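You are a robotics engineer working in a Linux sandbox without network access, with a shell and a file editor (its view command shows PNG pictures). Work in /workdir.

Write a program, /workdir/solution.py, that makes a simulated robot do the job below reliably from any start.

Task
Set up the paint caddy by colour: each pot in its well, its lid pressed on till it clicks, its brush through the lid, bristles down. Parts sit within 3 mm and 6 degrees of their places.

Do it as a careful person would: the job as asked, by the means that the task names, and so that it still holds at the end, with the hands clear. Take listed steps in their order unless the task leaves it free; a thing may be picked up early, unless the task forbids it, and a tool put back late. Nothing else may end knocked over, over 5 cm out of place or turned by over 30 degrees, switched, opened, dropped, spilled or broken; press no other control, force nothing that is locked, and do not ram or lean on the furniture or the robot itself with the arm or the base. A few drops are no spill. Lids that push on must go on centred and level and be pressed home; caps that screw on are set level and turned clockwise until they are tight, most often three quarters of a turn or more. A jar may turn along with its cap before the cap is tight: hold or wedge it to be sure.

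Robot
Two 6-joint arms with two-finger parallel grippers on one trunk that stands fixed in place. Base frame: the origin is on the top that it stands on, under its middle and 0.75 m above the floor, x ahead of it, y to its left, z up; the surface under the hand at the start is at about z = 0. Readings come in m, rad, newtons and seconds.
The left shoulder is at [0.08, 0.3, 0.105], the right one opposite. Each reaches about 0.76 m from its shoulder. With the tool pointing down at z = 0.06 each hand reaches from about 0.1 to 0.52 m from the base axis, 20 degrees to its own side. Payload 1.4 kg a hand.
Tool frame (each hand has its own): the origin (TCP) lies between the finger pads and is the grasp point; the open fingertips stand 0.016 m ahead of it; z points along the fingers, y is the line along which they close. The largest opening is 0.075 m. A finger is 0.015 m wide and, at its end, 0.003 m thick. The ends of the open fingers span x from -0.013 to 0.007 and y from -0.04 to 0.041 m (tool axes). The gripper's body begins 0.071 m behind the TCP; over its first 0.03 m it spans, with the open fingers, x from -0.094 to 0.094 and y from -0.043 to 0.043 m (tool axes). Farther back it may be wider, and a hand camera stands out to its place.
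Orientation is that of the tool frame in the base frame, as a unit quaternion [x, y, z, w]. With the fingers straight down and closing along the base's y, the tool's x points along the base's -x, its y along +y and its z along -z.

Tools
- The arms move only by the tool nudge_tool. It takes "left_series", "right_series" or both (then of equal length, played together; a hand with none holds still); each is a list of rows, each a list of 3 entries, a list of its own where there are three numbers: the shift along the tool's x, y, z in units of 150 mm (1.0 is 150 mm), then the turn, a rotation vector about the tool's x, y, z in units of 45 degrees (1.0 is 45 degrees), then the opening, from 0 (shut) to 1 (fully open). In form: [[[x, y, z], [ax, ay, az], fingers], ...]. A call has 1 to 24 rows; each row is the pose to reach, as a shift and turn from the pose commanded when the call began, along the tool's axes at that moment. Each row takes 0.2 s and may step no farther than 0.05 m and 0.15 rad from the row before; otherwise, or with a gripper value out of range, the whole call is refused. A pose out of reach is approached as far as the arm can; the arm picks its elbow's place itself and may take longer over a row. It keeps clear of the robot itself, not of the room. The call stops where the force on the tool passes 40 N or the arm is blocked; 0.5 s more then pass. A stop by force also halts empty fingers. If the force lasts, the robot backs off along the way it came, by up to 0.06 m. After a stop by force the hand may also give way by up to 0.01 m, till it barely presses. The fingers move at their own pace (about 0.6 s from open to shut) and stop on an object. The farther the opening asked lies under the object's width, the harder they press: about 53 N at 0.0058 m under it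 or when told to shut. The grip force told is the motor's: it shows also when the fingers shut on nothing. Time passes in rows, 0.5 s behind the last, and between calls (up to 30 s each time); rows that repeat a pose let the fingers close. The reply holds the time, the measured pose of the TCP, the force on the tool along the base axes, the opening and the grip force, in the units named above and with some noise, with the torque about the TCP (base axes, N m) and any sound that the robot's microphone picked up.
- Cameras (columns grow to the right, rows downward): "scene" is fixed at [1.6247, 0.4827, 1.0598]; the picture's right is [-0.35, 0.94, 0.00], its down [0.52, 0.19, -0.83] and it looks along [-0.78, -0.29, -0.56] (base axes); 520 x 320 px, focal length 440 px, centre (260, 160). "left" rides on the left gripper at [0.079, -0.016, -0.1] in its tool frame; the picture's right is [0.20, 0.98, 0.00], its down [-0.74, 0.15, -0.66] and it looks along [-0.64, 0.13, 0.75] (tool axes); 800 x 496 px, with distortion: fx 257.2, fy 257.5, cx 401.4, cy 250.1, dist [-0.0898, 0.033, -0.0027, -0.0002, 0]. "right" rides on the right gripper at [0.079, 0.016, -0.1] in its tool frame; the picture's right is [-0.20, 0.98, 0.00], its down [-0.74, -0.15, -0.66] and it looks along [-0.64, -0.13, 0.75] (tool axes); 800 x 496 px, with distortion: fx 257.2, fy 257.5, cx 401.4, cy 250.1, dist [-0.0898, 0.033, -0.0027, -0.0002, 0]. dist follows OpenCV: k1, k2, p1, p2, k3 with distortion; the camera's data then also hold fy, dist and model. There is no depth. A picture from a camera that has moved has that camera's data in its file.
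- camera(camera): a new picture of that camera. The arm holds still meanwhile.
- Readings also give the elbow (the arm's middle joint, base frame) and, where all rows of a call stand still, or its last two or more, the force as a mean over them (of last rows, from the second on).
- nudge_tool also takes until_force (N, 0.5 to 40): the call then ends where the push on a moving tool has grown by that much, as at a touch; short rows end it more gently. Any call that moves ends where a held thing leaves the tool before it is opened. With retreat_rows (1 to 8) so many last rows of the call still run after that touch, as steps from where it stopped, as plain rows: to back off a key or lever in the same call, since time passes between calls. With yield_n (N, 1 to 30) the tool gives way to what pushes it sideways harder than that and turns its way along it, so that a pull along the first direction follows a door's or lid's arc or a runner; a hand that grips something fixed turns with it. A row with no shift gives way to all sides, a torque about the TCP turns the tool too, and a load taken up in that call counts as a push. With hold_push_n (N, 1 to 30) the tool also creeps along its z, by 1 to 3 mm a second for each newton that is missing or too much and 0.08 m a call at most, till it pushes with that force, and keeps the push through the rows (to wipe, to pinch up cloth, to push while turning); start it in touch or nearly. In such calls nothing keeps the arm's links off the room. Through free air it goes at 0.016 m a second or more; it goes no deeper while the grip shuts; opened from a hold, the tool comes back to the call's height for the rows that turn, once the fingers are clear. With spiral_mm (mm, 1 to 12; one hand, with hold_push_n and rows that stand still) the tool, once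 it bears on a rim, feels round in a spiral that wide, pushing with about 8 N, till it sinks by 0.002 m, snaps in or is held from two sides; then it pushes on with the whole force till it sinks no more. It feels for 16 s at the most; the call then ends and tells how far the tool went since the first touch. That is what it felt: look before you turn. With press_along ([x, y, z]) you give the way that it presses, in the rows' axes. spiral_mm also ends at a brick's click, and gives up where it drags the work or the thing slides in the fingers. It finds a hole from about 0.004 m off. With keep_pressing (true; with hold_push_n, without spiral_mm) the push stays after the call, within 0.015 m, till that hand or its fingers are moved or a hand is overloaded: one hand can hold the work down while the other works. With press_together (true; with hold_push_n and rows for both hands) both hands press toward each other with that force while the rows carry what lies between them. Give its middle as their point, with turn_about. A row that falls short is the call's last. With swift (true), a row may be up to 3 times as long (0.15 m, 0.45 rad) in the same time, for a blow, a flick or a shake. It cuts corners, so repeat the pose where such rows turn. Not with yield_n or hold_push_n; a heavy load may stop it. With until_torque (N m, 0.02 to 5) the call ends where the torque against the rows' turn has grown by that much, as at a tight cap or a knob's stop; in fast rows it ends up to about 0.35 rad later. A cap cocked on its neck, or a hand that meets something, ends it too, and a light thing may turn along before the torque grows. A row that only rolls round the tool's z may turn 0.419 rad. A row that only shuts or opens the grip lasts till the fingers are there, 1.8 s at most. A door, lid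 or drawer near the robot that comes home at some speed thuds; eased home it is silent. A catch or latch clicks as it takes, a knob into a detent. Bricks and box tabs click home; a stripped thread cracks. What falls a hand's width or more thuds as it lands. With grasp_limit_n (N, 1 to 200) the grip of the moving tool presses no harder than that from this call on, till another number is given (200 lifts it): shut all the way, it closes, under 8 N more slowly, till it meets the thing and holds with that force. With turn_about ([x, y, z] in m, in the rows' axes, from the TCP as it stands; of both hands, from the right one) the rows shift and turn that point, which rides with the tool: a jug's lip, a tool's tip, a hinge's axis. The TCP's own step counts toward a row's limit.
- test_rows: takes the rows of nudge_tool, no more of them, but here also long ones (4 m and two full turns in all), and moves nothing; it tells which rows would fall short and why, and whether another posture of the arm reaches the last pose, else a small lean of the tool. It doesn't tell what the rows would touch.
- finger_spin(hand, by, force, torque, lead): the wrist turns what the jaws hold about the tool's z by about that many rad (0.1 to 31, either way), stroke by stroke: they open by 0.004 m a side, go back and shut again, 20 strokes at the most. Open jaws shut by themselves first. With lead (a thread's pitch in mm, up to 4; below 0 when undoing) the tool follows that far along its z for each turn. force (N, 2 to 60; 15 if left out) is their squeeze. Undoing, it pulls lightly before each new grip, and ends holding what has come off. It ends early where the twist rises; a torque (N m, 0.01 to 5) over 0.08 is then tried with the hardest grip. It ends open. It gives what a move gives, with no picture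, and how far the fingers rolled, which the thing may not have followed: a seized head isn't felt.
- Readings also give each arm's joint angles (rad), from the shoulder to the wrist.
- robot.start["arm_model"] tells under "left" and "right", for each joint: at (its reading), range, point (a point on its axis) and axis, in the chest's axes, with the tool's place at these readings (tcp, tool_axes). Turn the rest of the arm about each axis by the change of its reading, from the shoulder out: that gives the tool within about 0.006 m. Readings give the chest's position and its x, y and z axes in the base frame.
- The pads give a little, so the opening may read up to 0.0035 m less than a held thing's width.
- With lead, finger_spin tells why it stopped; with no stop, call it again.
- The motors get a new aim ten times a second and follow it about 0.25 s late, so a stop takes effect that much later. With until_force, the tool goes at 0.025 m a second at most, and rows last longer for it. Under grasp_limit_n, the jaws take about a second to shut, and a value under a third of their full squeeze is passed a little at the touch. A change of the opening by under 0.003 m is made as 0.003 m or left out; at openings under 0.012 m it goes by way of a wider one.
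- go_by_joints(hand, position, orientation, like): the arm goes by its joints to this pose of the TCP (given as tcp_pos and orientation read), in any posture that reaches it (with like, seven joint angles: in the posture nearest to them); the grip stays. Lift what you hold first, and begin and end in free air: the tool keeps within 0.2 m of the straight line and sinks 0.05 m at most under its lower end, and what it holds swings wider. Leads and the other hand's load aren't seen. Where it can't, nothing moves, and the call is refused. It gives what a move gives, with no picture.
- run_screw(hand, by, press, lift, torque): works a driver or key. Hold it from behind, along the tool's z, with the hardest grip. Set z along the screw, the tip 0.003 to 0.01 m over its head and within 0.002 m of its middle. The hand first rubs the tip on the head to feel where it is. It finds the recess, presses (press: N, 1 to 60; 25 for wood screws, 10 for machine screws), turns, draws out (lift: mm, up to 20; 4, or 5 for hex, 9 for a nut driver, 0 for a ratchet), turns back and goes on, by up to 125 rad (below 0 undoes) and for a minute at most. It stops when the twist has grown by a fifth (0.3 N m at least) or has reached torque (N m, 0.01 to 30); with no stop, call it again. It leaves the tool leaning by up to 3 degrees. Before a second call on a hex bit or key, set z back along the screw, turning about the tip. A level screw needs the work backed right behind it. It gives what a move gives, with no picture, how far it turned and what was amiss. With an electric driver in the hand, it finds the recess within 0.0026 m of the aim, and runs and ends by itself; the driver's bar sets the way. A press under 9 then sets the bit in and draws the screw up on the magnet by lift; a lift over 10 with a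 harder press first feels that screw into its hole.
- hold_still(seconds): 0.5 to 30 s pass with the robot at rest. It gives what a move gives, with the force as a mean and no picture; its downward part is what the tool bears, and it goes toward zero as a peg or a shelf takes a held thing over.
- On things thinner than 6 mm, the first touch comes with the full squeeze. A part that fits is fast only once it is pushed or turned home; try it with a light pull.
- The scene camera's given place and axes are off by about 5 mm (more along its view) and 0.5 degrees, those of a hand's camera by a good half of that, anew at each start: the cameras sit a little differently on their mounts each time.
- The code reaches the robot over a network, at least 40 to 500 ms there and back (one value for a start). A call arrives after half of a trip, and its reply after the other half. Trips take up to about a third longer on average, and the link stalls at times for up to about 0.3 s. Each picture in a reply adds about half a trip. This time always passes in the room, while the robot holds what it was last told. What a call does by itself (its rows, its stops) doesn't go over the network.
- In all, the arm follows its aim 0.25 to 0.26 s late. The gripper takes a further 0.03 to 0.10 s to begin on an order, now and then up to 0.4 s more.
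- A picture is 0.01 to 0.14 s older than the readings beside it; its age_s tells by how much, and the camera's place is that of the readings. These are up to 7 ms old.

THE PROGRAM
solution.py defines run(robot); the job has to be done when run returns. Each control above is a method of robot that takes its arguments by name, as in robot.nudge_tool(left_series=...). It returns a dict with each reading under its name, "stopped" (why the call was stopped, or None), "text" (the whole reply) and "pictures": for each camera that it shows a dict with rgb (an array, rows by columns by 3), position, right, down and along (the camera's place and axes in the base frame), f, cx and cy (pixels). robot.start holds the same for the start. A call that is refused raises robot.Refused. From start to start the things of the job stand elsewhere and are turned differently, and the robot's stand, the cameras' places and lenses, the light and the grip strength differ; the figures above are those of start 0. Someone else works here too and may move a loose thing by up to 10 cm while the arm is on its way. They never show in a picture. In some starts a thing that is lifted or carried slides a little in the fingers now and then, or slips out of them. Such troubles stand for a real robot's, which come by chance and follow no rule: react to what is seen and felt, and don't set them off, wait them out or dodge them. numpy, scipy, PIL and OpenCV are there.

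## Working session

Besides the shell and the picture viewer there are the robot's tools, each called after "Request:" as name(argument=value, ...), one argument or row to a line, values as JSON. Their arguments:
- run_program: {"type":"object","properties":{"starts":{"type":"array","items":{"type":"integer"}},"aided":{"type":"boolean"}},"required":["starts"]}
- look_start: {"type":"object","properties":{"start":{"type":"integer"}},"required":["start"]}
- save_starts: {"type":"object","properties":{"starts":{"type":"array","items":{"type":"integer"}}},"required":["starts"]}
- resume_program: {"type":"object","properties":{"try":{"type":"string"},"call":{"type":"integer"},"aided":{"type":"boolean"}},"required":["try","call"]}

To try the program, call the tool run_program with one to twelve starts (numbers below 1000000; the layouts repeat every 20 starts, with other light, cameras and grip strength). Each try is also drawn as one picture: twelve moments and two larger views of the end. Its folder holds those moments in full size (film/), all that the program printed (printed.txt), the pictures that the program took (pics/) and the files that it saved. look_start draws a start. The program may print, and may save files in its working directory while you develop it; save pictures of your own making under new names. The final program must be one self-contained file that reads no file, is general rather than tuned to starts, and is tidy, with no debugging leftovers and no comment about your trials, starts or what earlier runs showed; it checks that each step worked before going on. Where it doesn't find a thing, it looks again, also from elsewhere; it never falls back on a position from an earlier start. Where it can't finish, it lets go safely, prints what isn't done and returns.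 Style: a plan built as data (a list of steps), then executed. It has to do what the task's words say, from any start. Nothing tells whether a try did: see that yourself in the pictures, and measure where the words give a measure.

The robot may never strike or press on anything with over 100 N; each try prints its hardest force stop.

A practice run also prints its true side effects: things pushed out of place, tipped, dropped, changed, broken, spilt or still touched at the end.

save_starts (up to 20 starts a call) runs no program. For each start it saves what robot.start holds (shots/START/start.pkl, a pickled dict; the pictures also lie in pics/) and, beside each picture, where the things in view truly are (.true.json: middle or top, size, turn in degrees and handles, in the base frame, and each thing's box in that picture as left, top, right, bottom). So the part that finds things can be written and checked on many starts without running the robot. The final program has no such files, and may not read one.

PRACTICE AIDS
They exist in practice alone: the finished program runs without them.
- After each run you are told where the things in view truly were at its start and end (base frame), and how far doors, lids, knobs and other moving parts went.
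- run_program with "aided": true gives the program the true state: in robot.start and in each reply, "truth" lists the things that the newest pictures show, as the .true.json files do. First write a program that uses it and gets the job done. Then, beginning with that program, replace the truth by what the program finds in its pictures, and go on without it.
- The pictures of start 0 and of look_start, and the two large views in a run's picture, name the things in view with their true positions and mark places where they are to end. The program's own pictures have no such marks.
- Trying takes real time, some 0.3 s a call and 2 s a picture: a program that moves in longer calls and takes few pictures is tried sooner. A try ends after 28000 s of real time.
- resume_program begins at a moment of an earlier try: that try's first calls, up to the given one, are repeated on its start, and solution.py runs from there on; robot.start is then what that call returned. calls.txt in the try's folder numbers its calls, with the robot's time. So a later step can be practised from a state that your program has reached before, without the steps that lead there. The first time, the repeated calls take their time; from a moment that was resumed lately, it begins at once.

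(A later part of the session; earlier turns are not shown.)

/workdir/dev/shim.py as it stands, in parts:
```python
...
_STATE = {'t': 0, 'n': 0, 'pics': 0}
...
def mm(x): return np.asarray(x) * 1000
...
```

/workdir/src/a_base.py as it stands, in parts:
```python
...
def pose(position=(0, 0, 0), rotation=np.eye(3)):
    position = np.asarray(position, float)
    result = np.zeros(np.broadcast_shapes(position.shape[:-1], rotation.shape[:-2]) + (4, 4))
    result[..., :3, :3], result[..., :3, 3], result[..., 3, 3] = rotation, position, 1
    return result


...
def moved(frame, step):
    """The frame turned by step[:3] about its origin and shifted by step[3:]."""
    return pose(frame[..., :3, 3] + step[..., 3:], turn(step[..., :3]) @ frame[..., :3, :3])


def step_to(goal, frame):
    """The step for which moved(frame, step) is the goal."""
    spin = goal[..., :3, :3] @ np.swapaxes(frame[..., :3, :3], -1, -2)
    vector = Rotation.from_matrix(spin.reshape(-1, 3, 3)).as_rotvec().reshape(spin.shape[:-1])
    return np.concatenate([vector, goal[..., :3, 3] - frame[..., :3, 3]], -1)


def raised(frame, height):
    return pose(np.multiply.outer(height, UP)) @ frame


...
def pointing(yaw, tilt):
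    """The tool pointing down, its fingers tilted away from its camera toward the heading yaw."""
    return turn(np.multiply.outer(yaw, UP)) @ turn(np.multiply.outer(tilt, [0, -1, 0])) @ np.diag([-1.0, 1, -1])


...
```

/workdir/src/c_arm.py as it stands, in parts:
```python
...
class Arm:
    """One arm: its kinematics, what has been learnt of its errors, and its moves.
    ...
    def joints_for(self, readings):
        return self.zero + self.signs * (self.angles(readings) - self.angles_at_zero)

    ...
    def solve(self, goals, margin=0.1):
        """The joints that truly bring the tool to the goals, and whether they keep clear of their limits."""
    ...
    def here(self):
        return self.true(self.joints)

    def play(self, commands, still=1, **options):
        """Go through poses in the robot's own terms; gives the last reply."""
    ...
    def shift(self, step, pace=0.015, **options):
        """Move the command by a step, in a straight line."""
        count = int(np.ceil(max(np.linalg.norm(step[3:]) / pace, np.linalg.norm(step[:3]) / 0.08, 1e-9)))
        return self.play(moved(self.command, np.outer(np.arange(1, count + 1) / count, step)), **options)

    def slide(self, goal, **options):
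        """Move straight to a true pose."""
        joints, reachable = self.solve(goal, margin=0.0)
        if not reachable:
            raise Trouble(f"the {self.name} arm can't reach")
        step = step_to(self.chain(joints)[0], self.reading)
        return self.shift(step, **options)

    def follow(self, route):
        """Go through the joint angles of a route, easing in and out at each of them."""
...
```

View /workdir/v.png

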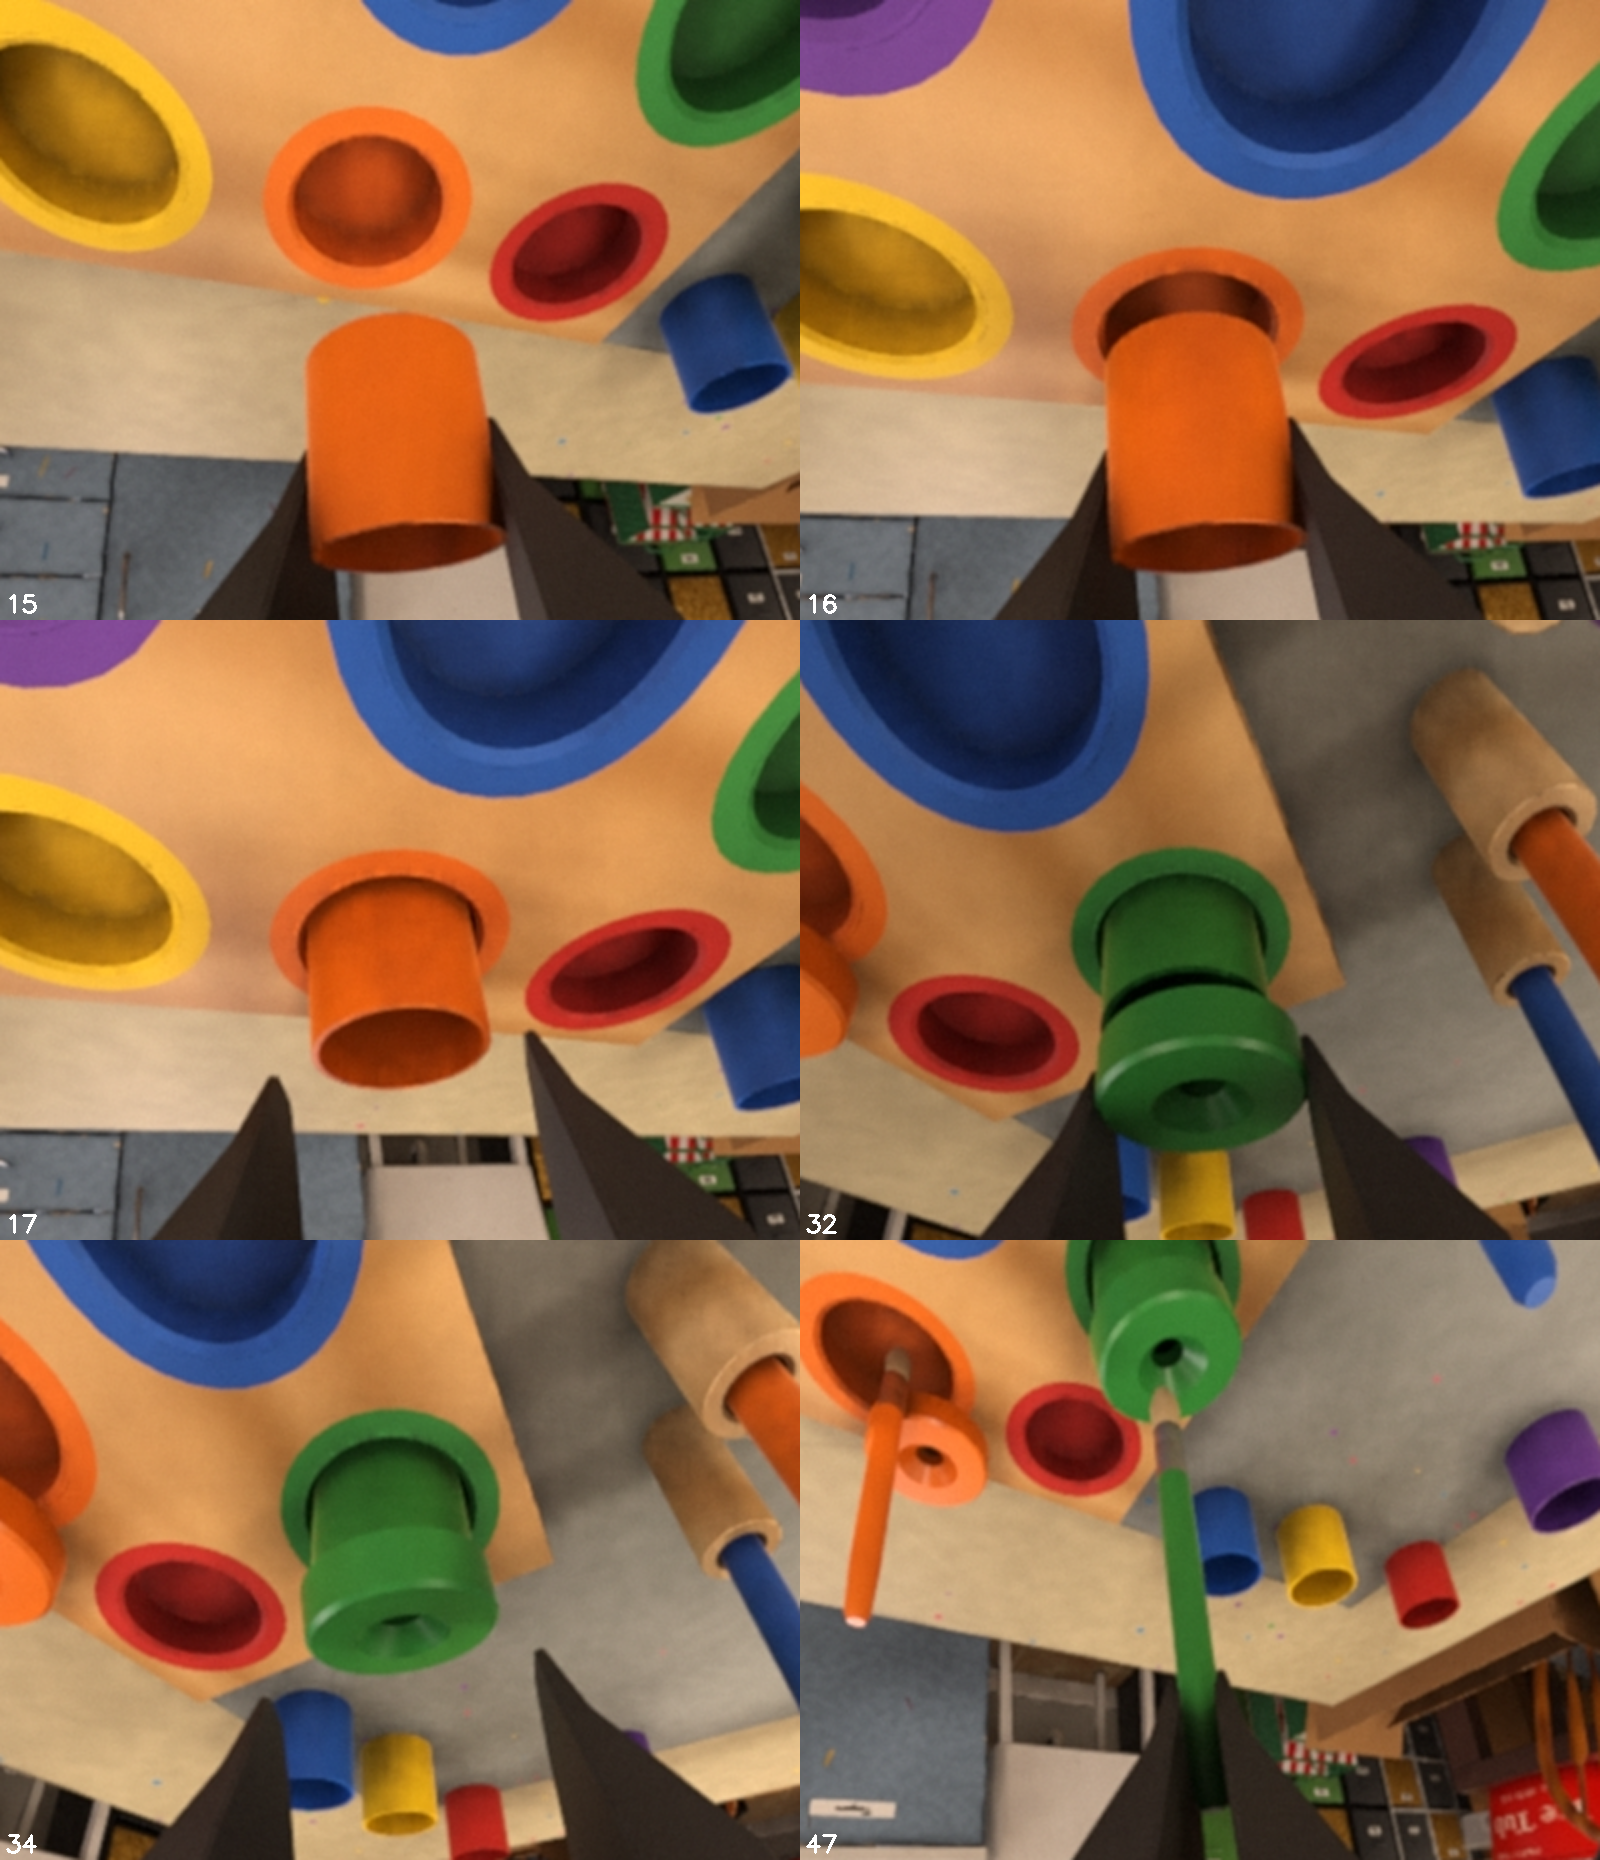

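```bash
cd /workdir; cat src/a_base.py src/b_vision.py src/c_arm.py > solution.py; cat >> solution.py <<'E'
def run(robot):
    arms=[Arm(robot,n) for n in ('left','right')]
    for a in arms: a.slide(pose((*a.here[:2,3],0.21),pointing(0.,np.radians(26))),pace=.02)
    a=arms[1]
    def show(tag,goal):
        e=step_to(a.here,goal); qc=a.joints_for(a.command)
        print(tag,'pos',mm(e[3:]),'rot',mm(e[:3]),'dq',mm(a.joints-qc).round(),'F',a.force,'t',_STATE['t'])
    for xy,yaw,tilt in (((.43,-.06),35,28),((.35,-.1),55,25),((.42,-.25),10,25)):
      goal=pose((*xy,0.19),pointing(np.radians(yaw),np.radians(tilt)))
      for mode in ('plain','still','dither'):
        a.follow([a.joints,a.solve(pose((.36,-.33,.21),pointing(0.,np.radians(26))))[0],a.solve(raised(goal,.045))[0]])
        show('hover',raised(goal,.045))
        a.slide(raised(goal,.018)); show('low',raised(goal,.018))
        for h in (.015,.012,.009,.006,.003,0.):
            miss=goal[:3,3]-a.here[:3,3]; miss[2]=-.003
            c=moved(a.command,np.r_[0,0,0,miss])
            if mode=='dither': a.play([moved(c,np.r_[0,0,0,r*np.cos(k*2.4),r*np.sin(k*2.4),0]) for k,r in enumerate((.004,.003,.002,.001,0))],still=0)
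            else: a.play([c],still=0 if mode=='plain' else 2)
            show(mode,raised(goal,h))
        a.shift(np.r_[0,0,0,0,0,-.007],still=0); show('final',raised(goal,-.007))
        a.play([a.command],still=1); show('rest',raised(goal,-.007))
        a.shift(np.r_[0,0,0,0,0,.03],still=0)
Fit=type('F',(),{})
E
cat dev/shim.py >> solution.py
```

```text
(no output)
```

Request:
run_program(
  starts=[7,2,4],
)

```text
start 7: the program ran to its end; ended at 174 s after 107 calls; force stops 0; side effects: none; picture: runs/006_start7/film.png
truly, at the start (base frame, m): non-spill pot middle [0.424, 0.314, 0.037], turned -75.0 degrees; stubby brush middle [0.25, -0.15, 0.084], turned 0.0 degrees; non-spill pot middle [0.267, 0.183, 0.037], turned 23.0 degrees; stubby brush middle [0.25, 0.0, 0.084], turned 0.0 degrees; non-spill pot middle [0.441, 0.203, 0.037], turned 14.0 degrees; stubby brush middle [0.25, -0.1, 0.084], turned 0.0 degrees; non-spill pot middle [0.373, 0.13, 0.037], turned 0.0 degrees; stubby brush middle [0.25, -0.2, 0.084], turned 0.0 degrees; non-spill pot middle [0.461, 0.13, 0.037], turned 0.0 degrees; stubby brush middle [0.25, 0.05, 0.084], turned 0.0 degrees; non-spill pot middle [0.301, 0.289, 0.037], turned -70.0 degrees; stubby brush middle [0.25, -0.05, 0.084], turned 0.0 degrees; funnel lid middle [0.373, -0.28, 0.017], turned 0.0 degrees; funnel lid middle [0.461, -0.365, 0.017], turned 0.0 degrees; funnel lid middle [0.183, -0.32, 0.017], turned -161.0 degrees; funnel lid middle [0.461, -0.28, 0.017], turned 0.0 degrees
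truly, at the end (base frame, m): non-spill pot middle [0.424, 0.314, 0.037], turned -75.0 degrees; stubby brush middle [0.25, -0.15, 0.084], turned 0.0 degrees; non-spill pot middle [0.267, 0.183, 0.037], turned 23.0 degrees; stubby brush middle [0.25, 0.0, 0.084], turned 0.0 degrees; non-spill pot middle [0.441, 0.203, 0.037], turned 14.0 degrees; stubby brush middle [0.25, -0.1, 0.084], turned 0.0 degrees; non-spill pot middle [0.373, 0.13, 0.037], turned 0.0 degrees; stubby brush middle [0.25, -0.2, 0.084], turned 0.0 degrees; non-spill pot middle [0.461, 0.13, 0.037], turned 0.0 degrees; stubby brush middle [0.25, 0.05, 0.084], turned 0.0 degrees; non-spill pot middle [0.301, 0.289, 0.037], turned -70.0 degrees; stubby brush middle [0.25, -0.05, 0.084], turned 0.0 degrees; funnel lid middle [0.373, -0.28, 0.017], turned 0.0 degrees; funnel lid middle [0.461, -0.365, 0.017], turned 0.0 degrees; funnel lid middle [0.183, -0.32, 0.017], turned -161.0 degrees; funnel lid middle [0.461, -0.28, 0.017], turned 0.0 degrees

plain pos [-0.3  0.9 -2.9] rot [-2.6 23.6  3.8] dq [  4.  19. -19.  18.  -9.  -2.] F [1.8 0.3 0.2] t 135.6
final pos [-0.2 -0.7 -4. ] rot [-0.1 21.9  2.3] dq [ -2.  16. -10.  11. -13.  -5.] F [4.3 0.8 1.9] t 136.6
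rest pos [-0.3 -0.5 -4.2] rot [-0.1 21.9  2.3] dq [ -1.  16.  -9.  10. -13.  -4.] F [ 2.7 -0.6  1.4] t 137.7
hover pos [-0.9 -1.2  0.7] rot [ 8.1 -8.6  5.6] dq [ -7. -14.  17. -12. -12.  -9.] F [-1.2  0.  -2.5] t 142.4
low pos [ 0.9  0.2 -3. ] rot [-4.3 25.4  1.5] dq [ -7.  13. -10.  13. -11. -10.] F [1.7 0.4 1.4] t 143.7
still pos [ 0.5  0.1 -3.3] rot [-4.5 27.4  1.5] dq [ -7.  17. -14.  15. -11. -10.] F [1.9 0.6 0.9] t 145.1
still pos [-1.1  0.7 -3.3] rot [-4.7 29.7  1.4] dq [ -4.  15. -12.  17. -10.  -7.] F [ 1.7 -0.3  0.6] t 146.4
still pos [ 0.7  0.8 -0.8] rot [-4.5 23.4  3.4] dq [ -2.  15. -21.  20.  -9.  -7.] F [ 1.4 -0.3  2.1] t 147.8
still pos [ 0.1  0.4 -4. ] rot [-4.7 29.7  1.4] dq [ -1.  19. -13.  15.  -9.  -5.] F [2.8 1.3 0.6] t 149.1
still pos [ 0.7  0.2 -4. ] rot [-4.7 29.7  1.4] dq [ -0.  22. -17.  16.  -9.  -4.] F [1.6 0.5 1.6] t 150.4
still pos [ 0.2 -0.2 -3.5] rot [-6.  27.6 -1. ] dq [ -0.  21. -17.  15.  -6.  -2.] F [2.  0.8 1.1] t 151.8
final pos [-0.5 -0.1 -2.6] rot [-6.  27.6 -1. ] dq [  0.  19. -19.  18.  -6.  -2.] F [1.7 0.2 1.6] t 152.7
rest pos [-0.5  0.2 -2.7] rot [-4.5 27.4  1.5] dq [  0.  19. -18.  17.  -8.  -4.] F [2.6 1.2 0.9] t 153.8
hover pos [-1.3 -0.1  0.7] rot [ 5.3 -4.4  7. ] dq [ -3. -10.  10.  -6.  -8.  -7.] F [-1.6 -0.7 -0.5] t 158.5
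low pos [ 2.1 -0.6 -4.7] rot [-1.5 25.7 -2. ] dq [ -6.  19. -11.  13. -11.  -7.] F [ 1.8 -0.4  1. ] t 159.9
dither pos [-1.2  1.5 -4. ] rot [-1.5 25.7 -2. ] dq [ -1.  16. -10.  15.  -9.  -3.] F [ 2.3 -0.3  0.4] t 161.6
dither pos [ 0.3  0.5 -2.6] rot [-0.3 21.8 -6. ] dq [  0.  15. -14.  15.  -7.   2.] F [1.8 0.  0.9] t 163.3
dither pos [ 0.9  0.3 -4. ] rot [-0.3 21.8 -6. ] dq [  1.  17. -11.  10.  -7.   3.] F [ 3.7 -0.2  1.8] t 165.1
dither pos [-1.2  0.1 -3.7] rot [-0.4 23.8 -5.9] dq [ 1. 15. -9. 13. -7.  3.] F [ 2.  -0.3  1.4] t 166.8
dither pos [-0.8 -0.4 -2.1] rot [-0.  23.8 -7.9] dq [  0.  13. -14.  19.  -7.   4.] F [ 2.  -0.2  0.6] t 168.5
dither pos [ 0.2  0.  -3.3] rot [-2.7 21.6 -4.4] dq [ 2. 11. -6. 12. -5.  1.] F [ 0.1 -0.2  0.2] t 170.3
final pos [ 1.8  0.1 -2.8] rot [-2.2 21.7 -6.4] dq [  1.  18. -16.  15.  -5.   3.] F [ 2.1 -0.2  1. ] t 171.2
rest pos [ 1.8  0.1 -2.9] rot [-2.2 21.7 -6.4] dq [  1.  18. -15.  14.  -5.   3.] F [1.  1.7 1.6] t 172.3
real 216 cpu 1

start 2: the program ran to its end; ended at 166 s after 107 calls; force stops 0; side effects: none; picture: runs/006_start2/film.png
truly, at the start (base frame, m): non-spill pot middle [0.396, 0.298, 0.037], turned 78.0 degrees; stubby brush middle [0.25, -0.05, 0.084], turned 0.0 degrees; non-spill pot middle [0.285, 0.23, 0.037], turned 0.0 degrees; stubby brush middle [0.25, 0.1, 0.084], turned 0.0 degrees; non-spill pot middle [0.436, 0.389, 0.037], turned -116.0 degrees; stubby brush middle [0.25, 0.0, 0.084], turned 0.0 degrees; non-spill pot middle [0.373, 0.23, 0.037], turned 0.0 degrees; stubby brush middle [0.25, -0.1, 0.084], turned 0.0 degrees; non-spill pot middle [0.469, 0.205, 0.037], turned -115.0 degrees; stubby brush middle [0.25, 0.15, 0.084], turned 0.0 degrees; non-spill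 pot middle [0.208, 0.312, 0.037], turned 63.0 degrees; stubby brush middle [0.25, 0.05, 0.084], turned 0.0 degrees; funnel lid middle [0.373, -0.18, 0.017], turned 0.0 degrees; funnel lid middle [0.461, -0.265, 0.017], turned 0.0 degrees; funnel lid middle [0.232, -0.274, 0.017], turned -106.0 degrees; funnel lid middle [0.476, -0.173, 0.017], turned -10.0 degrees
truly, at the end (base frame, m): non-spill pot middle [0.396, 0.298, 0.037], turned 78.0 degrees; stubby brush middle [0.25, -0.05, 0.084], turned 0.0 degrees; non-spill pot middle [0.285, 0.23, 0.037], turned 0.0 degrees; stubby brush middle [0.25, 0.1, 0.084], turned 0.0 degrees; non-spill pot middle [0.436, 0.389, 0.037], turned -116.0 degrees; stubby brush middle [0.25, 0.0, 0.084], turned 0.0 degrees; non-spill pot middle [0.373, 0.23, 0.037], turned 0.0 degrees; stubby brush middle [0.25, -0.1, 0.084], turned 0.0 degrees; non-spill pot middle [0.469, 0.205, 0.037], turned -115.0 degrees; stubby brush middle [0.25, 0.15, 0.084], turned 0.0 degrees; non-spill pot middle [0.208, 0.312, 0.037], turned 63.0 degrees; stubby brush middle [0.25, 0.05, 0.084], turned 0.0 degrees; funnel lid middle [0.373, -0.18, 0.017], turned 0.0 degrees; funnel lid middle [0.461, -0.265, 0.017], turned 0.0 degrees; funnel lid middle [0.232, -0.274, 0.017], turned -106.0 degrees; funnel lid middle [0.476, -0.173, 0.017], turned -10.0 degrees
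 -15.  22.  -8.  -1.] F [2.  0.6 1.1] t 128.8
plain pos [-0.2 -0.1 -3.6] rot [-1.3 35.9  2.3] dq [  0.  15. -10.  19. -10.  -1.] F [ 1.1 -0.3  0.7] t 129.7
final pos [ 0.3 -0.6 -3.1] rot [-0.7 34.   0.4] dq [ -1.  16. -12.  18. -10.  -1.] F [2.8 0.5 0.6] t 130.5
rest pos [ 0.3 -0.6 -3.2] rot [-2.7 33.8 -0.1] dq [ -0.  16. -11.  18.  -8.  -0.] F [2.2 0.2 0.7] t 131.6
hover pos [ 0.3 -2.   1.6] rot [ 6.5 -8.7  3.2] dq [ -9.  -7.   5.  -7. -10.  -9.] F [-1.7  0.1 -1.8] t 136.2
low pos [ 0.   0.5 -3.9] rot [-2.5 31.9 -0.1] dq [ -8.  21. -20.  22. -11.  -8.] F [ 2.6 -0.5  1.4] t 137.4
still pos [-0.2  0.7 -3.2] rot [-2.3 29.9 -0.1] dq [ -6.  19. -21.  22. -10.  -6.] F [ 1.4 -0.1  1.9] t 138.7
still pos [-0.7  0.1 -3.6] rot [-2.3 29.9 -0.1] dq [ -6.  16. -15.  20. -10.  -5.] F [2.5 0.1 1.3] t 140.0
still pos [ 0.4  0.8 -4.8] rot [-2.5 31.9 -0.1] dq [ -4.  19. -14.  18.  -9.  -3.] F [1.5 0.4 1.1] t 141.2
still pos [ 0.   0.6 -4.6] rot [-2.5 31.9 -0.1] dq [ -2.  19. -15.  19.  -9.  -1.] F [0.9 0.1 1.3] t 142.5
still pos [-0.7  0.3 -4.8] rot [-2.3 29.9 -0.1] dq [-1. 14. -9. 15. -8. -0.] F [ 1.6 -0.2  1.7] t 143.8
still pos [-0.4 -0.6 -4.9] rot [-2.1 31.9 -2.1] dq [-2. 15. -9. 17. -8.  0.] F [1.9 0.9 1.2] t 145.1
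final pos [ 0.2 -0.5 -5.2] rot [-2.1 31.9 -2.1] dq [ -2.  17. -10.  16.  -8.   0.] F [2.4 0.4 2.1] t 145.9
rest pos [ 0.2 -0.6 -5.2] rot [-2.1 31.9 -2.1] dq [ -2.  17. -10.  16.  -8.  -0.] F [2.3 0.7 1.3] t 147.0
hover pos [ 0.  -1.4  1.6] rot [  6.7 -10.7   3.2] dq [ -7. -10.   9. -10.  -9.  -7.] F [-1.8 -1.  -0.9] t 151.6
low pos [-1.3 -0.1 -5.2] rot [-6.4 27.2  1.1] dq [-6.  6.  4.  7. -6. -8.] F [ 2.3 -1.2  0.5] t 152.8
dither pos [-1.1  1.5 -4.1] rot [-4.9 27.3  3.4] dq [-2.  4.  2. 11. -7. -6.] F [-0.2 -0.5  0.2] t 154.5
dither pos [-0.1  0.3 -1.5] rot [-3.7 23.5 -0.5] dq [-1.  3. -7. 16. -6. -1.] F [2.7 0.9 1.3] t 156.2
dither pos [-0.5  0.5 -5.5] rot [-6.6 33.5 -0.9] dq [ 2.  7.  2. 13. -3.  1.] F [-0.1  0.7  0.2] t 157.8
dither pos [ 0.6  0.4 -5.2] rot [-6.1 33.5 -2.9] dq [ 3. 10. -3. 15. -2.  4.] F [ 0.4 -0.1  0.2] t 159.5
dither pos [-0.4  0.4 -4.7] rot [-6.1 33.5 -2.9] dq [ 4. 10. -4. 17. -2.  5.] F [1.  0.4 0.5] t 161.2
dither pos [ 1.   0.1 -4.6] rot [-5.8 29.6 -3. ] dq [ 4. 10. -4. 12. -2.  5.] F [1.3 0.3 0.1] t 162.8
final pos [ 2.   0.1 -4.3] rot [-6.  31.6 -2.9] dq [  3.  16. -13.  17.  -2.   4.] F [1.8 1.  0.8] t 163.7
rest pos [ 2.   0.  -4.3] rot [-6.6 33.5 -0.9] dq [  3.  18. -15.  20.  -3.   2.] F [1.8 0.8 1.5] t 164.8
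real 207 cpu 1

start 4: the program ran to its end; ended at 165 s after 107 calls; force stops 0; side effects: none; picture: runs/006_start4/film.png
truly, at the start (base frame, m): non-spill pot middle [0.363, 0.388, 0.037], turned 173.0 degrees; stubby brush middle [0.25, -0.05, 0.084], turned 0.0 degrees; non-spill pot middle [0.289, 0.297, 0.037], turned -169.0 degrees; stubby brush middle [0.25, 0.1, 0.084], turned 0.0 degrees; non-spill pot middle [0.468, 0.383, 0.037], turned 116.0 degrees; stubby brush middle [0.25, 0.0, 0.084], turned 0.0 degrees; non-spill pot middle [0.373, 0.23, 0.037], turned 0.0 degrees; stubby brush middle [0.25, -0.1, 0.084], turned 0.0 degrees; non-spill pot middle [0.447, 0.214, 0.037], turned 155.0 degrees; stubby brush middle [0.25, 0.15, 0.084], turned 0.0 degrees; non-spill pot middle [0.285, 0.414, 0.037], turned 48.0 degrees; stubby brush middle [0.25, 0.05, 0.084], turned 0.0 degrees; funnel lid middle [0.373, -0.18, 0.017], turned 0.0 degrees; funnel lid middle [0.461, -0.265, 0.017], turned 0.0 degrees; funnel lid middle [0.2, -0.279, 0.017], turned 146.0 degrees; funnel lid middle [0.461, -0.18, 0.017], turned 0.0 degrees
truly, at the end (base frame, m): non-spill pot middle [0.363, 0.388, 0.037], turned 173.0 degrees; stubby brush middle [0.25, -0.05, 0.084], turned 0.0 degrees; non-spill pot middle [0.289, 0.297, 0.037], turned -169.0 degrees; non-spill pot middle [0.468, 0.383, 0.037], turned 116.0 degrees; stubby brush middle [0.25, 0.0, 0.084], turned 0.0 degrees; non-spill pot middle [0.373, 0.23, 0.037], turned 0.0 degrees; stubby brush middle [0.25, -0.1, 0.084], turned 0.0 degrees; non-spill pot middle [0.447, 0.214, 0.037], turned 155.0 degrees; non-spill pot middle [0.285, 0.414, 0.037], turned 48.0 degrees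; stubby brush middle [0.25, 0.05, 0.084], turned 0.0 degrees; funnel lid middle [0.373, -0.18, 0.017], turned 0.0 degrees; funnel lid middle [0.461, -0.265, 0.017], turned 0.0 degrees; funnel lid middle [0.2, -0.279, 0.017], turned 146.0 degrees; funnel lid middle [0.461, -0.18, 0.017], turned 0.0 degrees; funnel lid middle [0.206, -0.176, 0.017], turned 132.0 degrees; funnel lid middle [0.342, -0.268, 0.017], turned 0.0 degrees
os [-0.6  0.5 -3.5] rot [-1.8 23.7 -0.1] dq [ 3. 14. -7.  8. -4.  2.] F [3.6 0.2 1.3] t 128.3
plain pos [-0.1  0.3 -2.7] rot [-1.8 23.7 -0.1] dq [  4.  15. -11.  12.  -4.   3.] F [2.4 0.5 1.6] t 129.1
final pos [ 0.1  0.1 -2.4] rot [-1.  19.8 -2.1] dq [ 3. 12. -8.  7. -4.  4.] F [3.1 0.5 1.9] t 129.9
rest pos [-0.1  0.2 -2.7] rot [-3.2 21.6 -2.5] dq [ 4. 13. -9.  9. -1.  5.] F [ 1.8 -0.6  0.8] t 131.0
hover pos [ 0.2 -0.4  1.1] rot [  7.  -14.6   3.1] dq [ -4. -15.  17. -18.  -8.  -4.] F [-1.6 -1.  -2.4] t 135.5
low pos [ 0.5  0.8 -4.2] rot [-6.5 27.2  1.1] dq [-1. 12. -4.  5. -4. -3.] F [3.  0.1 1.6] t 136.8
still pos [-0.6  0.8 -4.1] rot [-6.3 25.2  1. ] dq [ 2.  8.  0.  2. -3. -1.] F [2.5 0.  1.5] t 138.1
still pos [ 0.3  0.7 -3.8] rot [-6.1 23.3  1. ] dq [ 4.  8. -1.  1. -2.  1.] F [2.8 0.5 1.9] t 139.3
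still pos [ 0.2 -0.  -4.9] rot [-4.1 27.4 -0.5] dq [ 3. 12. -1.  2. -4.  2.] F [ 0.6 -0.8  0.4] t 140.6
still pos [ 0.2 -0.3 -3.5] rot [-4.1 27.4 -0.5] dq [ 2. 14. -9.  8. -5.  1.] F [ 2.4 -0.7  0.7] t 141.9
still pos [ 0.  -0.  -3.7] rot [-6.4 31.5 -1. ] dq [  3.  18. -15.  13.  -2.   2.] F [2.4 1.3 1.4] t 143.1
still pos [ 0.2  0.1 -4.2] rot [-6.4 31.5 -1. ] dq [  3.  19. -13.  11.  -2.   2.] F [1.8 0.4 0.3] t 144.4
final pos [-0.2 -0.4 -4.2] rot [-4.3 29.7 -0.6] dq [ 1. 15. -8.  8. -5.  0.] F [2.1 0.6 1.9] t 145.2
rest pos [-0.2 -0.2 -4.2] rot [-4.3 29.7 -0.6] dq [ 1. 15. -8.  8. -5.  1.] F [2.4 0.6 1.2] t 146.3
hover pos [-1.   0.7  0.3] rot [ 1.9 -6.7  4.2] dq [  2. -11.  14. -10.  -2.  -2.] F [-3.6 -0.7 -2.3] t 150.8
low pos [ 2.4  0.9 -4.6] rot [-0.3 23.8  2.3] dq [ 2. 18. -8.  6. -6. -3.] F [ 0.4 -0.5 -1.1] t 152.0
dither pos [-1.7 -1.  -3.6] rot [-2.  25.6 -0.1] dq [ 0. 14. -8. 12. -4. -2.] F [ 0.8  0.5 -0.3] t 153.7
dither pos [-0.4 -0.2 -1.9] rot [ 0.7 21.9 -1.7] dq [-1. 11. -9. 14. -6. -1.] F [1.3 0.6 0.8] t 155.3
dither pos [ 0.8  0.7 -3.2] rot [-1.  19.8 -2.1] dq [ 2. 11. -4.  6. -3.  1.] F [2.1 0.3 1.6] t 156.9
dither pos [-0.1  0.4 -3.6] rot [-1.4 23.7 -2. ] dq [ 3. 14. -7. 10. -2.  2.] F [0.8 1.7 0.8] t 158.6
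dither pos [ 0.5 -0.3 -3. ] rot [-0.6 19.8 -4.1] dq [ 2. 13. -7.  7. -2.  3.] F [ 1.8 -0.8  1. ] t 160.4
dither pos [-1.3 -0.6 -3.5] rot [-0.8 21.8 -4. ] dq [ 0.  9. -1.  7. -3.  2.] F [1.2 0.3 0.2] t 162.1
final pos [ 0.  -0.  -2.7] rot [-1.2 21.7 -2.1] dq [  2.  15. -11.  11.  -3.   1.] F [2.7 0.  1.6] t 162.9
rest pos [ 0.  -0.2 -2.8] rot [-0.8 21.8 -4. ] dq [  1.  15. -11.  10.  -3.   2.] F [1.9 0.  2.1] t 164.0
real 204 cpu 1
```

```bash
cd /workdir; ls runs; cat runs/006_start7/printed.txt | cut -c1-170
```

```text
002_start7
003_start7
004_start7
005_start7
006_start2
006_start4
006_start7
hover pos [-2.5 -0.9  2.3] rot [ 7.6 -5.   4.1] dq [ -0. -24.  30. -15.  -5.  -2.] F [-2.  -0.8 -1.4] t 10.3
low pos [ 2.6  2.1 -8.3] rot [-10.2  24.    4.1] dq [ -2.  15.  -3.   5. -12.  -5.] F [2.4 2.1 2.3] t 11.7
plain pos [ 0.2  0.5 -9.4] rot [-13.8  29.    4.1] dq [ -1.  24. -12.  12. -11.  -4.] F [2.6 2.3 2.4] t 12.6
plain pos [ 0.3  0.2 -8.1] rot [-12.9  27.7   1.5] dq [ -1.  26. -21.  17. -10.  -2.] F [3.1 0.8 1.9] t 13.5
plain pos [-0.5  0.  -7.9] rot [-13.2  27.1   3.9] dq [  0.  24. -18.  16. -10.  -4.] F [4.5 2.4 2.6] t 14.5
plain pos [-0.7 -0.2 -8. ] rot [-12.9  27.7   1.5] dq [  1.  21. -13.  14.  -9.  -1.] F [2.5 1.7 1.9] t 15.4
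plain pos [ 0.3 -0.2 -7.9] rot [-12.9  27.7   1.5] dq [ -0.  22. -15.  15. -10.  -2.] F [3.1 0.4 0.4] t 16.4
plain pos [-0.2  0.  -7.7] rot [-15.3  29.    1.2] dq [  1.  24. -20.  20.  -8.  -1.] F [2.9 1.3 0.4] t 17.3
final pos [ 0.1 -1.4 -6.5] rot [-12.9  27.7   1.5] dq [ -3.  20. -18.  20. -11.  -4.] F [1.8 1.3 1.2] t 18.3
rest pos [-0.1 -1.1 -6.5] rot [-12.9  27.7   1.5] dq [ -2.  20. -18.  20. -10.  -3.] F [1.2 1.  2. ] t 19.4
hover pos [-1.1  0.4  2.6] rot [10.  -6.2  4.4] dq [ -0. -14.  15. -11.  -7.  -2.] F [-2.4 -1.9 -2.2] t 28.0
low pos [-0.   0.7 -8.4] rot [-12.2  25.4   1.9] dq [ -0.  10.   5.   3. -11.  -2.] F [3.3 1.3 2.8] t 29.4
still pos [ 0.1 -0.1 -8.7] rot [-15.3  29.    1.2] dq [ -0.  16.  -5.  11. -10.  -2.] F [2.7 0.8 1.5] t 30.7
still pos [ 0.2  1.1 -7.3] rot [-12.9  27.7   1.5] dq [  1.  20. -15.  15. -10.  -0.] F [3.4 2.2 2.7] t 32.0
still pos [-0.3 -0.5 -8.5] rot [-15.3  29.    1.2] dq [ 1. 18. -8. 12. -9. -0.] F [1.8 1.8 1.2] t 33.4
still pos [ 0.6  0.4 -7.3] rot [-13.9  29.4   3.5] dq [  0.  23. -21.  19. -12.  -2.] F [1.8 2.3 1.1] t 34.7
still pos [ 0.3  0.  -7.3] rot [-15.3  29.    1.2] dq [  1.  25. -23.  20.  -9.  -1.] F [1.3 1.2 1.5] t 36.1
still pos [-0.8 -0.9 -7.6] rot [-15.3  29.    1.2] dq [ -0.  19. -13.  16.  -9.  -1.] F [2.8 0.7 1. ] t 37.4
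final pos [-0.8 -1.1 -7.3] rot [-14.7  27.2   1. ] dq [ -0.  16. -10.  14.  -9.  -2.] F [2.5 1.1 1.4] t 38.3
rest pos [-0.8 -1.2 -7.3] rot [-14.7  27.2   1. ] dq [ -0.  16. -10.  14.  -9.  -2.] F [2.6 1.4 1.5] t 39.5
hover pos [0.1 0.3 1.1] rot [ 7.  -3.1  4.3] dq [-2. -6.  7. -7. -6. -3.] F [-2.3 -2.4 -2.6] t 48.1
low pos [ 0.2  0.1 -8.4] rot [-11.5  21.6   3.5] dq [ -3.  12.   8.  -2. -10.  -7.] F [2.2 1.1 1.1] t 49.4
dither pos [-1.1  0.  -7.5] rot [-11.6  23.6   1.8] dq [ -2.  11.   4.   4. -10.  -3.] F [1.1 0.6 0.1] t 51.2
dither pos [ 0.5  0.1 -6.6] rot [-10.   20.   -0.3] dq [-2. 11.  3.  2. -8. -2.] F [0.8 0.4 0.9] t 52.9
dither pos [-0.  -0.2 -6.3] rot [-13.   23.2  -0.5] dq [-2. 16. -8. 12. -8. -2.] F [0.8 0.2 0.8] t 54.7
dither pos [ 0.3  0.7 -6.7] rot [-10.   20.   -0.3] dq [-1. 13. -1.  3. -8. -1.] F [ 0.6 -0.6 -0.2] t 56.4
dither pos [-0.3 -0.7 -6.7] rot [-10.5  21.9  -0.2] dq [-2. 13. -1.  5. -9. -2.] F [ 1.8  1.8 -0.1] t 58.2
dither pos [-0.4  0.1 -6.6] rot [-10.5  21.9  -0.2] dq [-1. 12.  1.  5. -9. -2.] F [0.8 0.1 0. ] t 60.0
final pos [ 0.8  0.2 -6. ] rot [-10.   20.   -0.3] dq [-3. 16. -7.  7. -9. -3.] F [4.6 2.7 3.1] t 60.9
rest pos [-0.   1.  -6.3] rot [-11.   21.7   1.7] dq [-0. 17. -8.  9. -9. -2.] F [2.2 1.6 0.6] t 62.1
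hover pos [ 2.2 -1.9  0.6] rot [  1.3  -9.4 -14. ] dq [ -5.  -6.   6. -10.   7.   6.] F [-1.6 -1.2 -2.6] t 70.7
low pos [ 0.4  0.7 -5. ] rot [-11.2  21.6   1. ] dq [-5. 16. -3.  2.  5.  6.] F [1.7 0.3 0.5] t 72.1
plain pos [-0.2  0.1 -3.8] rot [-14.2  22.2   2.5] dq [ -4.  19. -13.  10.   7.   6.] F [2.7 1.1 1.2] t 73.0
plain pos [-0.2  0.2 -4.7] rot [-13.2  25.4   0.5] dq [ -4.  20. -10.   9.   5.   8.] F [0.7 2.  0.5] t 74.0
plain pos [ 0.3  1.1 -3.1] rot [-11.6  21.4   2.7] dq [ -2.  21. -17.  10.   6.   8.] F [1.1 1.1 1.4] t 74.9
plain pos [-0.2 -0.2 -3.6] rot [-14.2  22.2   2.5] dq [ -1.  21. -16.  11.   8.   8.] F [1.8 0.5 2. ] t 75.9
plain pos [-1.3 -0.5 -3.8] rot [-14.2  22.2   2.5] dq [ 0. 16. -9.  9.  8.  9.] F [1.6 1.3 0.4] t 76.8
plain pos [ 0.4  0.1 -2.5] rot [-10.7  19.7   2.5] dq [ -1.  14. -12.   9.   6.   9.] F [0.7 0.8 0.8] t 77.7
final pos [ 0.2 -0.  -4.3] rot [-16.2  26.1   2. ] dq [ -0.  20. -13.  13.   8.   9.] F [1.9 0.7 0.8] t 78.7
rest pos [ 0.2 -0.  -4.4] rot [-16.2  26.1   2. ] dq [ -0.  20. -12.  12.   8.   9.] F [1.9 0.5 1. ] t 79.8
hover pos [ 1.  -0.4 -0.7] rot [ -2.7  -7.  -12.2] dq [  2.  -5.  10. -11.  11.  10.] F [-1.5 -0.5 -1. ] t 88.4
low pos [-0.1 -0.  -2.7] rot [-14.8  20.2  -0.7] dq [  3.  18. -11.  12.  13.  11.] F [0.9 0.9 1.6] t 89.7
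still pos [ 0.8 -0.  -2.4] rot [-14.1  17.9   1.7] dq [  1.  19. -13.  11.  12.   8.] F [2.  0.6 1.6] t 91.1
still pos [-0.7 -0.7 -2.9] rot [-14.1  17.9   1.7] dq [ 1. 14. -6.  8. 12.  7.] F [1.2 1.6 1.4] t 92.4
still pos [-0.1  0.1 -2.9] rot [-14.5  17.6   3.5] dq [ 1. 14. -6.  9. 12.  6.] F [1.6 1.4 0.3] t 93.8
still pos [ 0.2 -0.4 -3.3] rot [-14.1  17.9   1.7] dq [-0. 14. -4.  7. 12.  6.] F [1.9 0.9 1.2] t 95.1
still pos [-1.1 -0.4 -3.2] rot [-14.5  17.6   3.5] dq [ 1. 10.  1.  7. 12.  5.] F [1.8 0.6 2.2] t 96.5
still pos [-0.1  0.2 -1.4] rot [-13.2  16.1   1.5] dq [ 1.  9. -6. 11. 13.  8.] F [2.1 1.2 1.3] t 97.9
final pos [ 0.9  0.  -2. ] rot [-15.4  19.4   3.7] dq [ -1.  16. -12.  15.  11.   4.] F [1.5 2.1 1.9] t 98.8
rest pos [ 0.7  0.  -2. ] rot [-15.4  19.4   3.7] dq [ -1.  15. -11.  15.  11.   4.] F [1.5 1.8 1.3] t 99.9
hover pos [ 0.7 -3.7  1.5] rot [ -1.2  -7.9 -16.8] dq [ -7. -11.   8.  -4.   9.   7.] F [-0.7 -0.9  0.5] t 108.6
low pos [ 2.7  1.1 -3.7] rot [-9.4 18.1  0.6] dq [ -9.  17. -13.  10.   6.   5.] F [2.2 1.9 1.5] t 109.9
dither pos [-2.1  1.1 -3.8] rot [-7.7 15.4 10.4] dq [-4.  9. -3.  5.  4.  1.] F [1.9 0.1 1.7] t 111.7
dither pos [-0.9 -0.  -5.1] rot [-9.2 17.2 11.4] dq [-2.  7.  4.  2.  5.  2.] F [0.8 0.2 0.9] t 113.4
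dither pos [-0.3  0.5 -4.4] rot [-7.7 15.4 10.4] dq [-0.  5.  3.  2.  6.  4.] F [-0.4  0.6  0.5] t 115.1
dither pos [-0.4 -0.2 -4.9] rot [-10.1  19.   11.6] dq [-0.  8.  2.  5.  5.  3.] F [1.2 0.5 0.5] t 116.8
dither pos [-0.2 -0.6 -5. ] rot [-10.1  19.   11.6] dq [-1.  6.  4.  5.  5.  2.] F [ 0.3 -0.1  0. ] t 118.6
dither pos [ 0.8  0.8 -2.6] rot [-5.4 14.3 12.3] dq [-1.  6. -5.  7.  3.  2.] F [0.1 0.1 0.6] t 120.3
final pos [ 1.5  1.7 -3.9] rot [-8.1 15.1 12.1] dq [ 1. 11. -6.  5.  6.  3.] F [2.7 1.5 1.4] t 121.3
rest pos [ 1.5  1.6 -4. ] rot [-7.2 17.8 12.7] dq [-1. 13. -7.  7.  3.  2.] F [0.7 1.  0.9] t 122.4
hover pos [ 1.9 -0.4  1. ] rot [ 7.7 -4.2  5.5] dq [ -6.   4.  -8.  -1. -11.  -7.] F [-2.7 -0.7 -2.2] t 128.7
low pos [-1.1  0.9 -3.4] rot [-0.8 25.7  4.3] dq [ -5.  22. -20.  19. -15.  -9.] F [2.4 0.5 1.6] t 130.0
plain pos [-0.1  0.5 -3.8] rot [-0.4 25.8  2.3] dq [ -3.  21. -18.  17. -14.  -6.] F [2.1 1.3 1.9] t 131.0
plain pos [-0.   0.5 -4. ] rot [-0.4 25.8  2.3] dq [ -2.  21. -17.  17. -13.  -4.] F [2.4 0.3 2.4] t 131.9
plain pos [-0.2  0.3 -3.9] rot [-0.2 23.8  2.3] dq [ -1.  18. -14.  14. -13.  -3.] F [3.5 0.3 0.7] t 132.8
plain pos [-0.4  0.6 -3.3] rot [-0.2 23.8  2.3] dq [  1.  18. -16.  16. -12.  -2.] F [3.5 0.9 2.3] t 133.8
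plain pos [ 0.5 -0.4 -3. ] rot [-0.2 23.8  2.3] dq [  0.  20. -19.  18. -12.  -3.] F [2.2 0.9 1.4] t 134.7
plain pos [-0.3  0.9 -2.9] rot [-2.6 23.6  3.8] dq [  4.  19. -19.  18.  -9.  -2.] F [1.8 0.3 0.2] t 135.6
final pos [-0.2 -0.7 -4. ] rot [-0.1 21.9  2.3] dq [ -2.  16. -10.  11. -13.  -5.] F [4.3 0.8 1.9] t 136.6
rest pos [-0.3 -0.5 -4.2] rot [-0.1 21.9  2.3] dq [ -1.  16.  -9.  10. -13.  -4.] F [ 2.7 -0.6  1.4] t 137.7
hover pos [-0.9 -1.2  0.7] rot [ 8.1 -8.6  5.6] dq [ -7. -14.  17. -12. -12.  -9.] F [-1.2  0.  -2.5] t 142.4
low pos [ 0.9  0.2 -3. ] rot [-4.3 25.4  1.5] dq [ -7.  13. -10.  13. -11. -10.] F [1.7 0.4 1.4] t 143.7
still pos [ 0.5  0.1 -3.3] rot [-4.5 27.4  1.5] dq [ -7.  17. -14.  15. -11. -10.] F [1.9 0.6 0.9] t 145.1
still pos [-1.1  0.7 -3.3] rot [-4.7 29.7  1.4] dq [ -4.  15. -12.  17. -10.  -7.] F [ 1.7 -0.3  0.6] t 146.4
still pos [ 0.7  0.8 -0.8] rot [-4.5 23.4  3.4] dq [ -2.  15. -21.  20.  -9.  -7.] F [ 1.4 -0.3  2.1] t 147.8
still pos [ 0.1  0.4 -4. ] rot [-4.7 29.7  1.4] dq [ -1.  19. -13.  15.  -9.  -5.] F [2.8 1.3 0.6] t 149.1
still pos [ 0.7  0.2 -4. ] rot [-4.7 29.7  1.4] dq [ -0.  22. -17.  16.  -9.  -4.] F [1.6 0.5 1.6] t 150.4
still pos [ 0.2 -0.2 -3.5] rot [-6.  27.6 -1. ] dq [ -0.  21. -17.  15.  -6.  -2.] F [2.  0.8 1.1] t 151.8
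final pos [-0.5 -0.1 -2.6] rot [-6.  27.6 -1. ] dq [  0.  19. -19.  18.  -6.  -2.] F [1.7 0.2 1.6] t 152.7
rest pos [-0.5  0.2 -2.7] rot [-4.5 27.4  1.5] dq [  0.  19. -18.  17.  -8.  -4.] F [2.6 1.2 0.9] t 153.8
hover pos [-1.3 -0.1  0.7] rot [ 5.3 -4.4  7. ] dq [ -3. -10.  10.  -6.  -8.  -7.] F [-1.6 -0.7 -0.5] t 158.5
low pos [ 2.1 -0.6 -4.7] rot [-1.5 25.7 -2. ] dq [ -6.  19. -11.  13. -11.  -7.] F [ 1.8 -0.4  1. ] t 159.9
dither pos [-1.2  1.5 -4. ] rot [-1.5 25.7 -2. ] dq [ -1.  16. -10.  15.  -9.  -3.] F [ 2.3 -0.3  0.4] t 161.6
dither pos [ 0.3  0.5 -2.6] rot [-0.3 21.8 -6. ] dq [  0.  15. -14.  15.  -7.   2.] F [1.8 0.  0.9] t 163.3
dither pos [ 0.9  0.3 -4. ] rot [-0.3 21.8 -6. ] dq [  1.  17. -11.  10.  -7.   3.] F [ 3.7 -0.2  1.8] t 165.1
dither pos [-1.2  0.1 -3.7] rot [-0.4 23.8 -5.9] dq [ 1. 15. -9. 13. -7.  3.] F [ 2.  -0.3  1.4] t 166.8
dither pos [-0.8 -0.4 -2.1] rot [-0.  23.8 -7.9] dq [  0.  13. -14.  19.  -7.   4.] F [ 2.  -0.2  0.6] t 168.5
dither pos [ 0.2  0.  -3.3] rot [-2.7 21.6 -4.4] dq [ 2. 11. -6. 12. -5.  1.] F [ 0.1 -0.2  0.2] t 170.3
final pos [ 1.8  0.1 -2.8] rot [-2.2 21.7 -6.4] dq [  1.  18. -16.  15.  -5.   3.] F [ 2.1 -0.2  1. ] t 171.2
rest pos [ 1.8  0.1 -2.9] rot [-2.2 21.7 -6.4] dq [  1.  18. -15.  14.  -5.   3.] F [1.  1.7 1.6] t 172.3
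real 216 cpu 1
```

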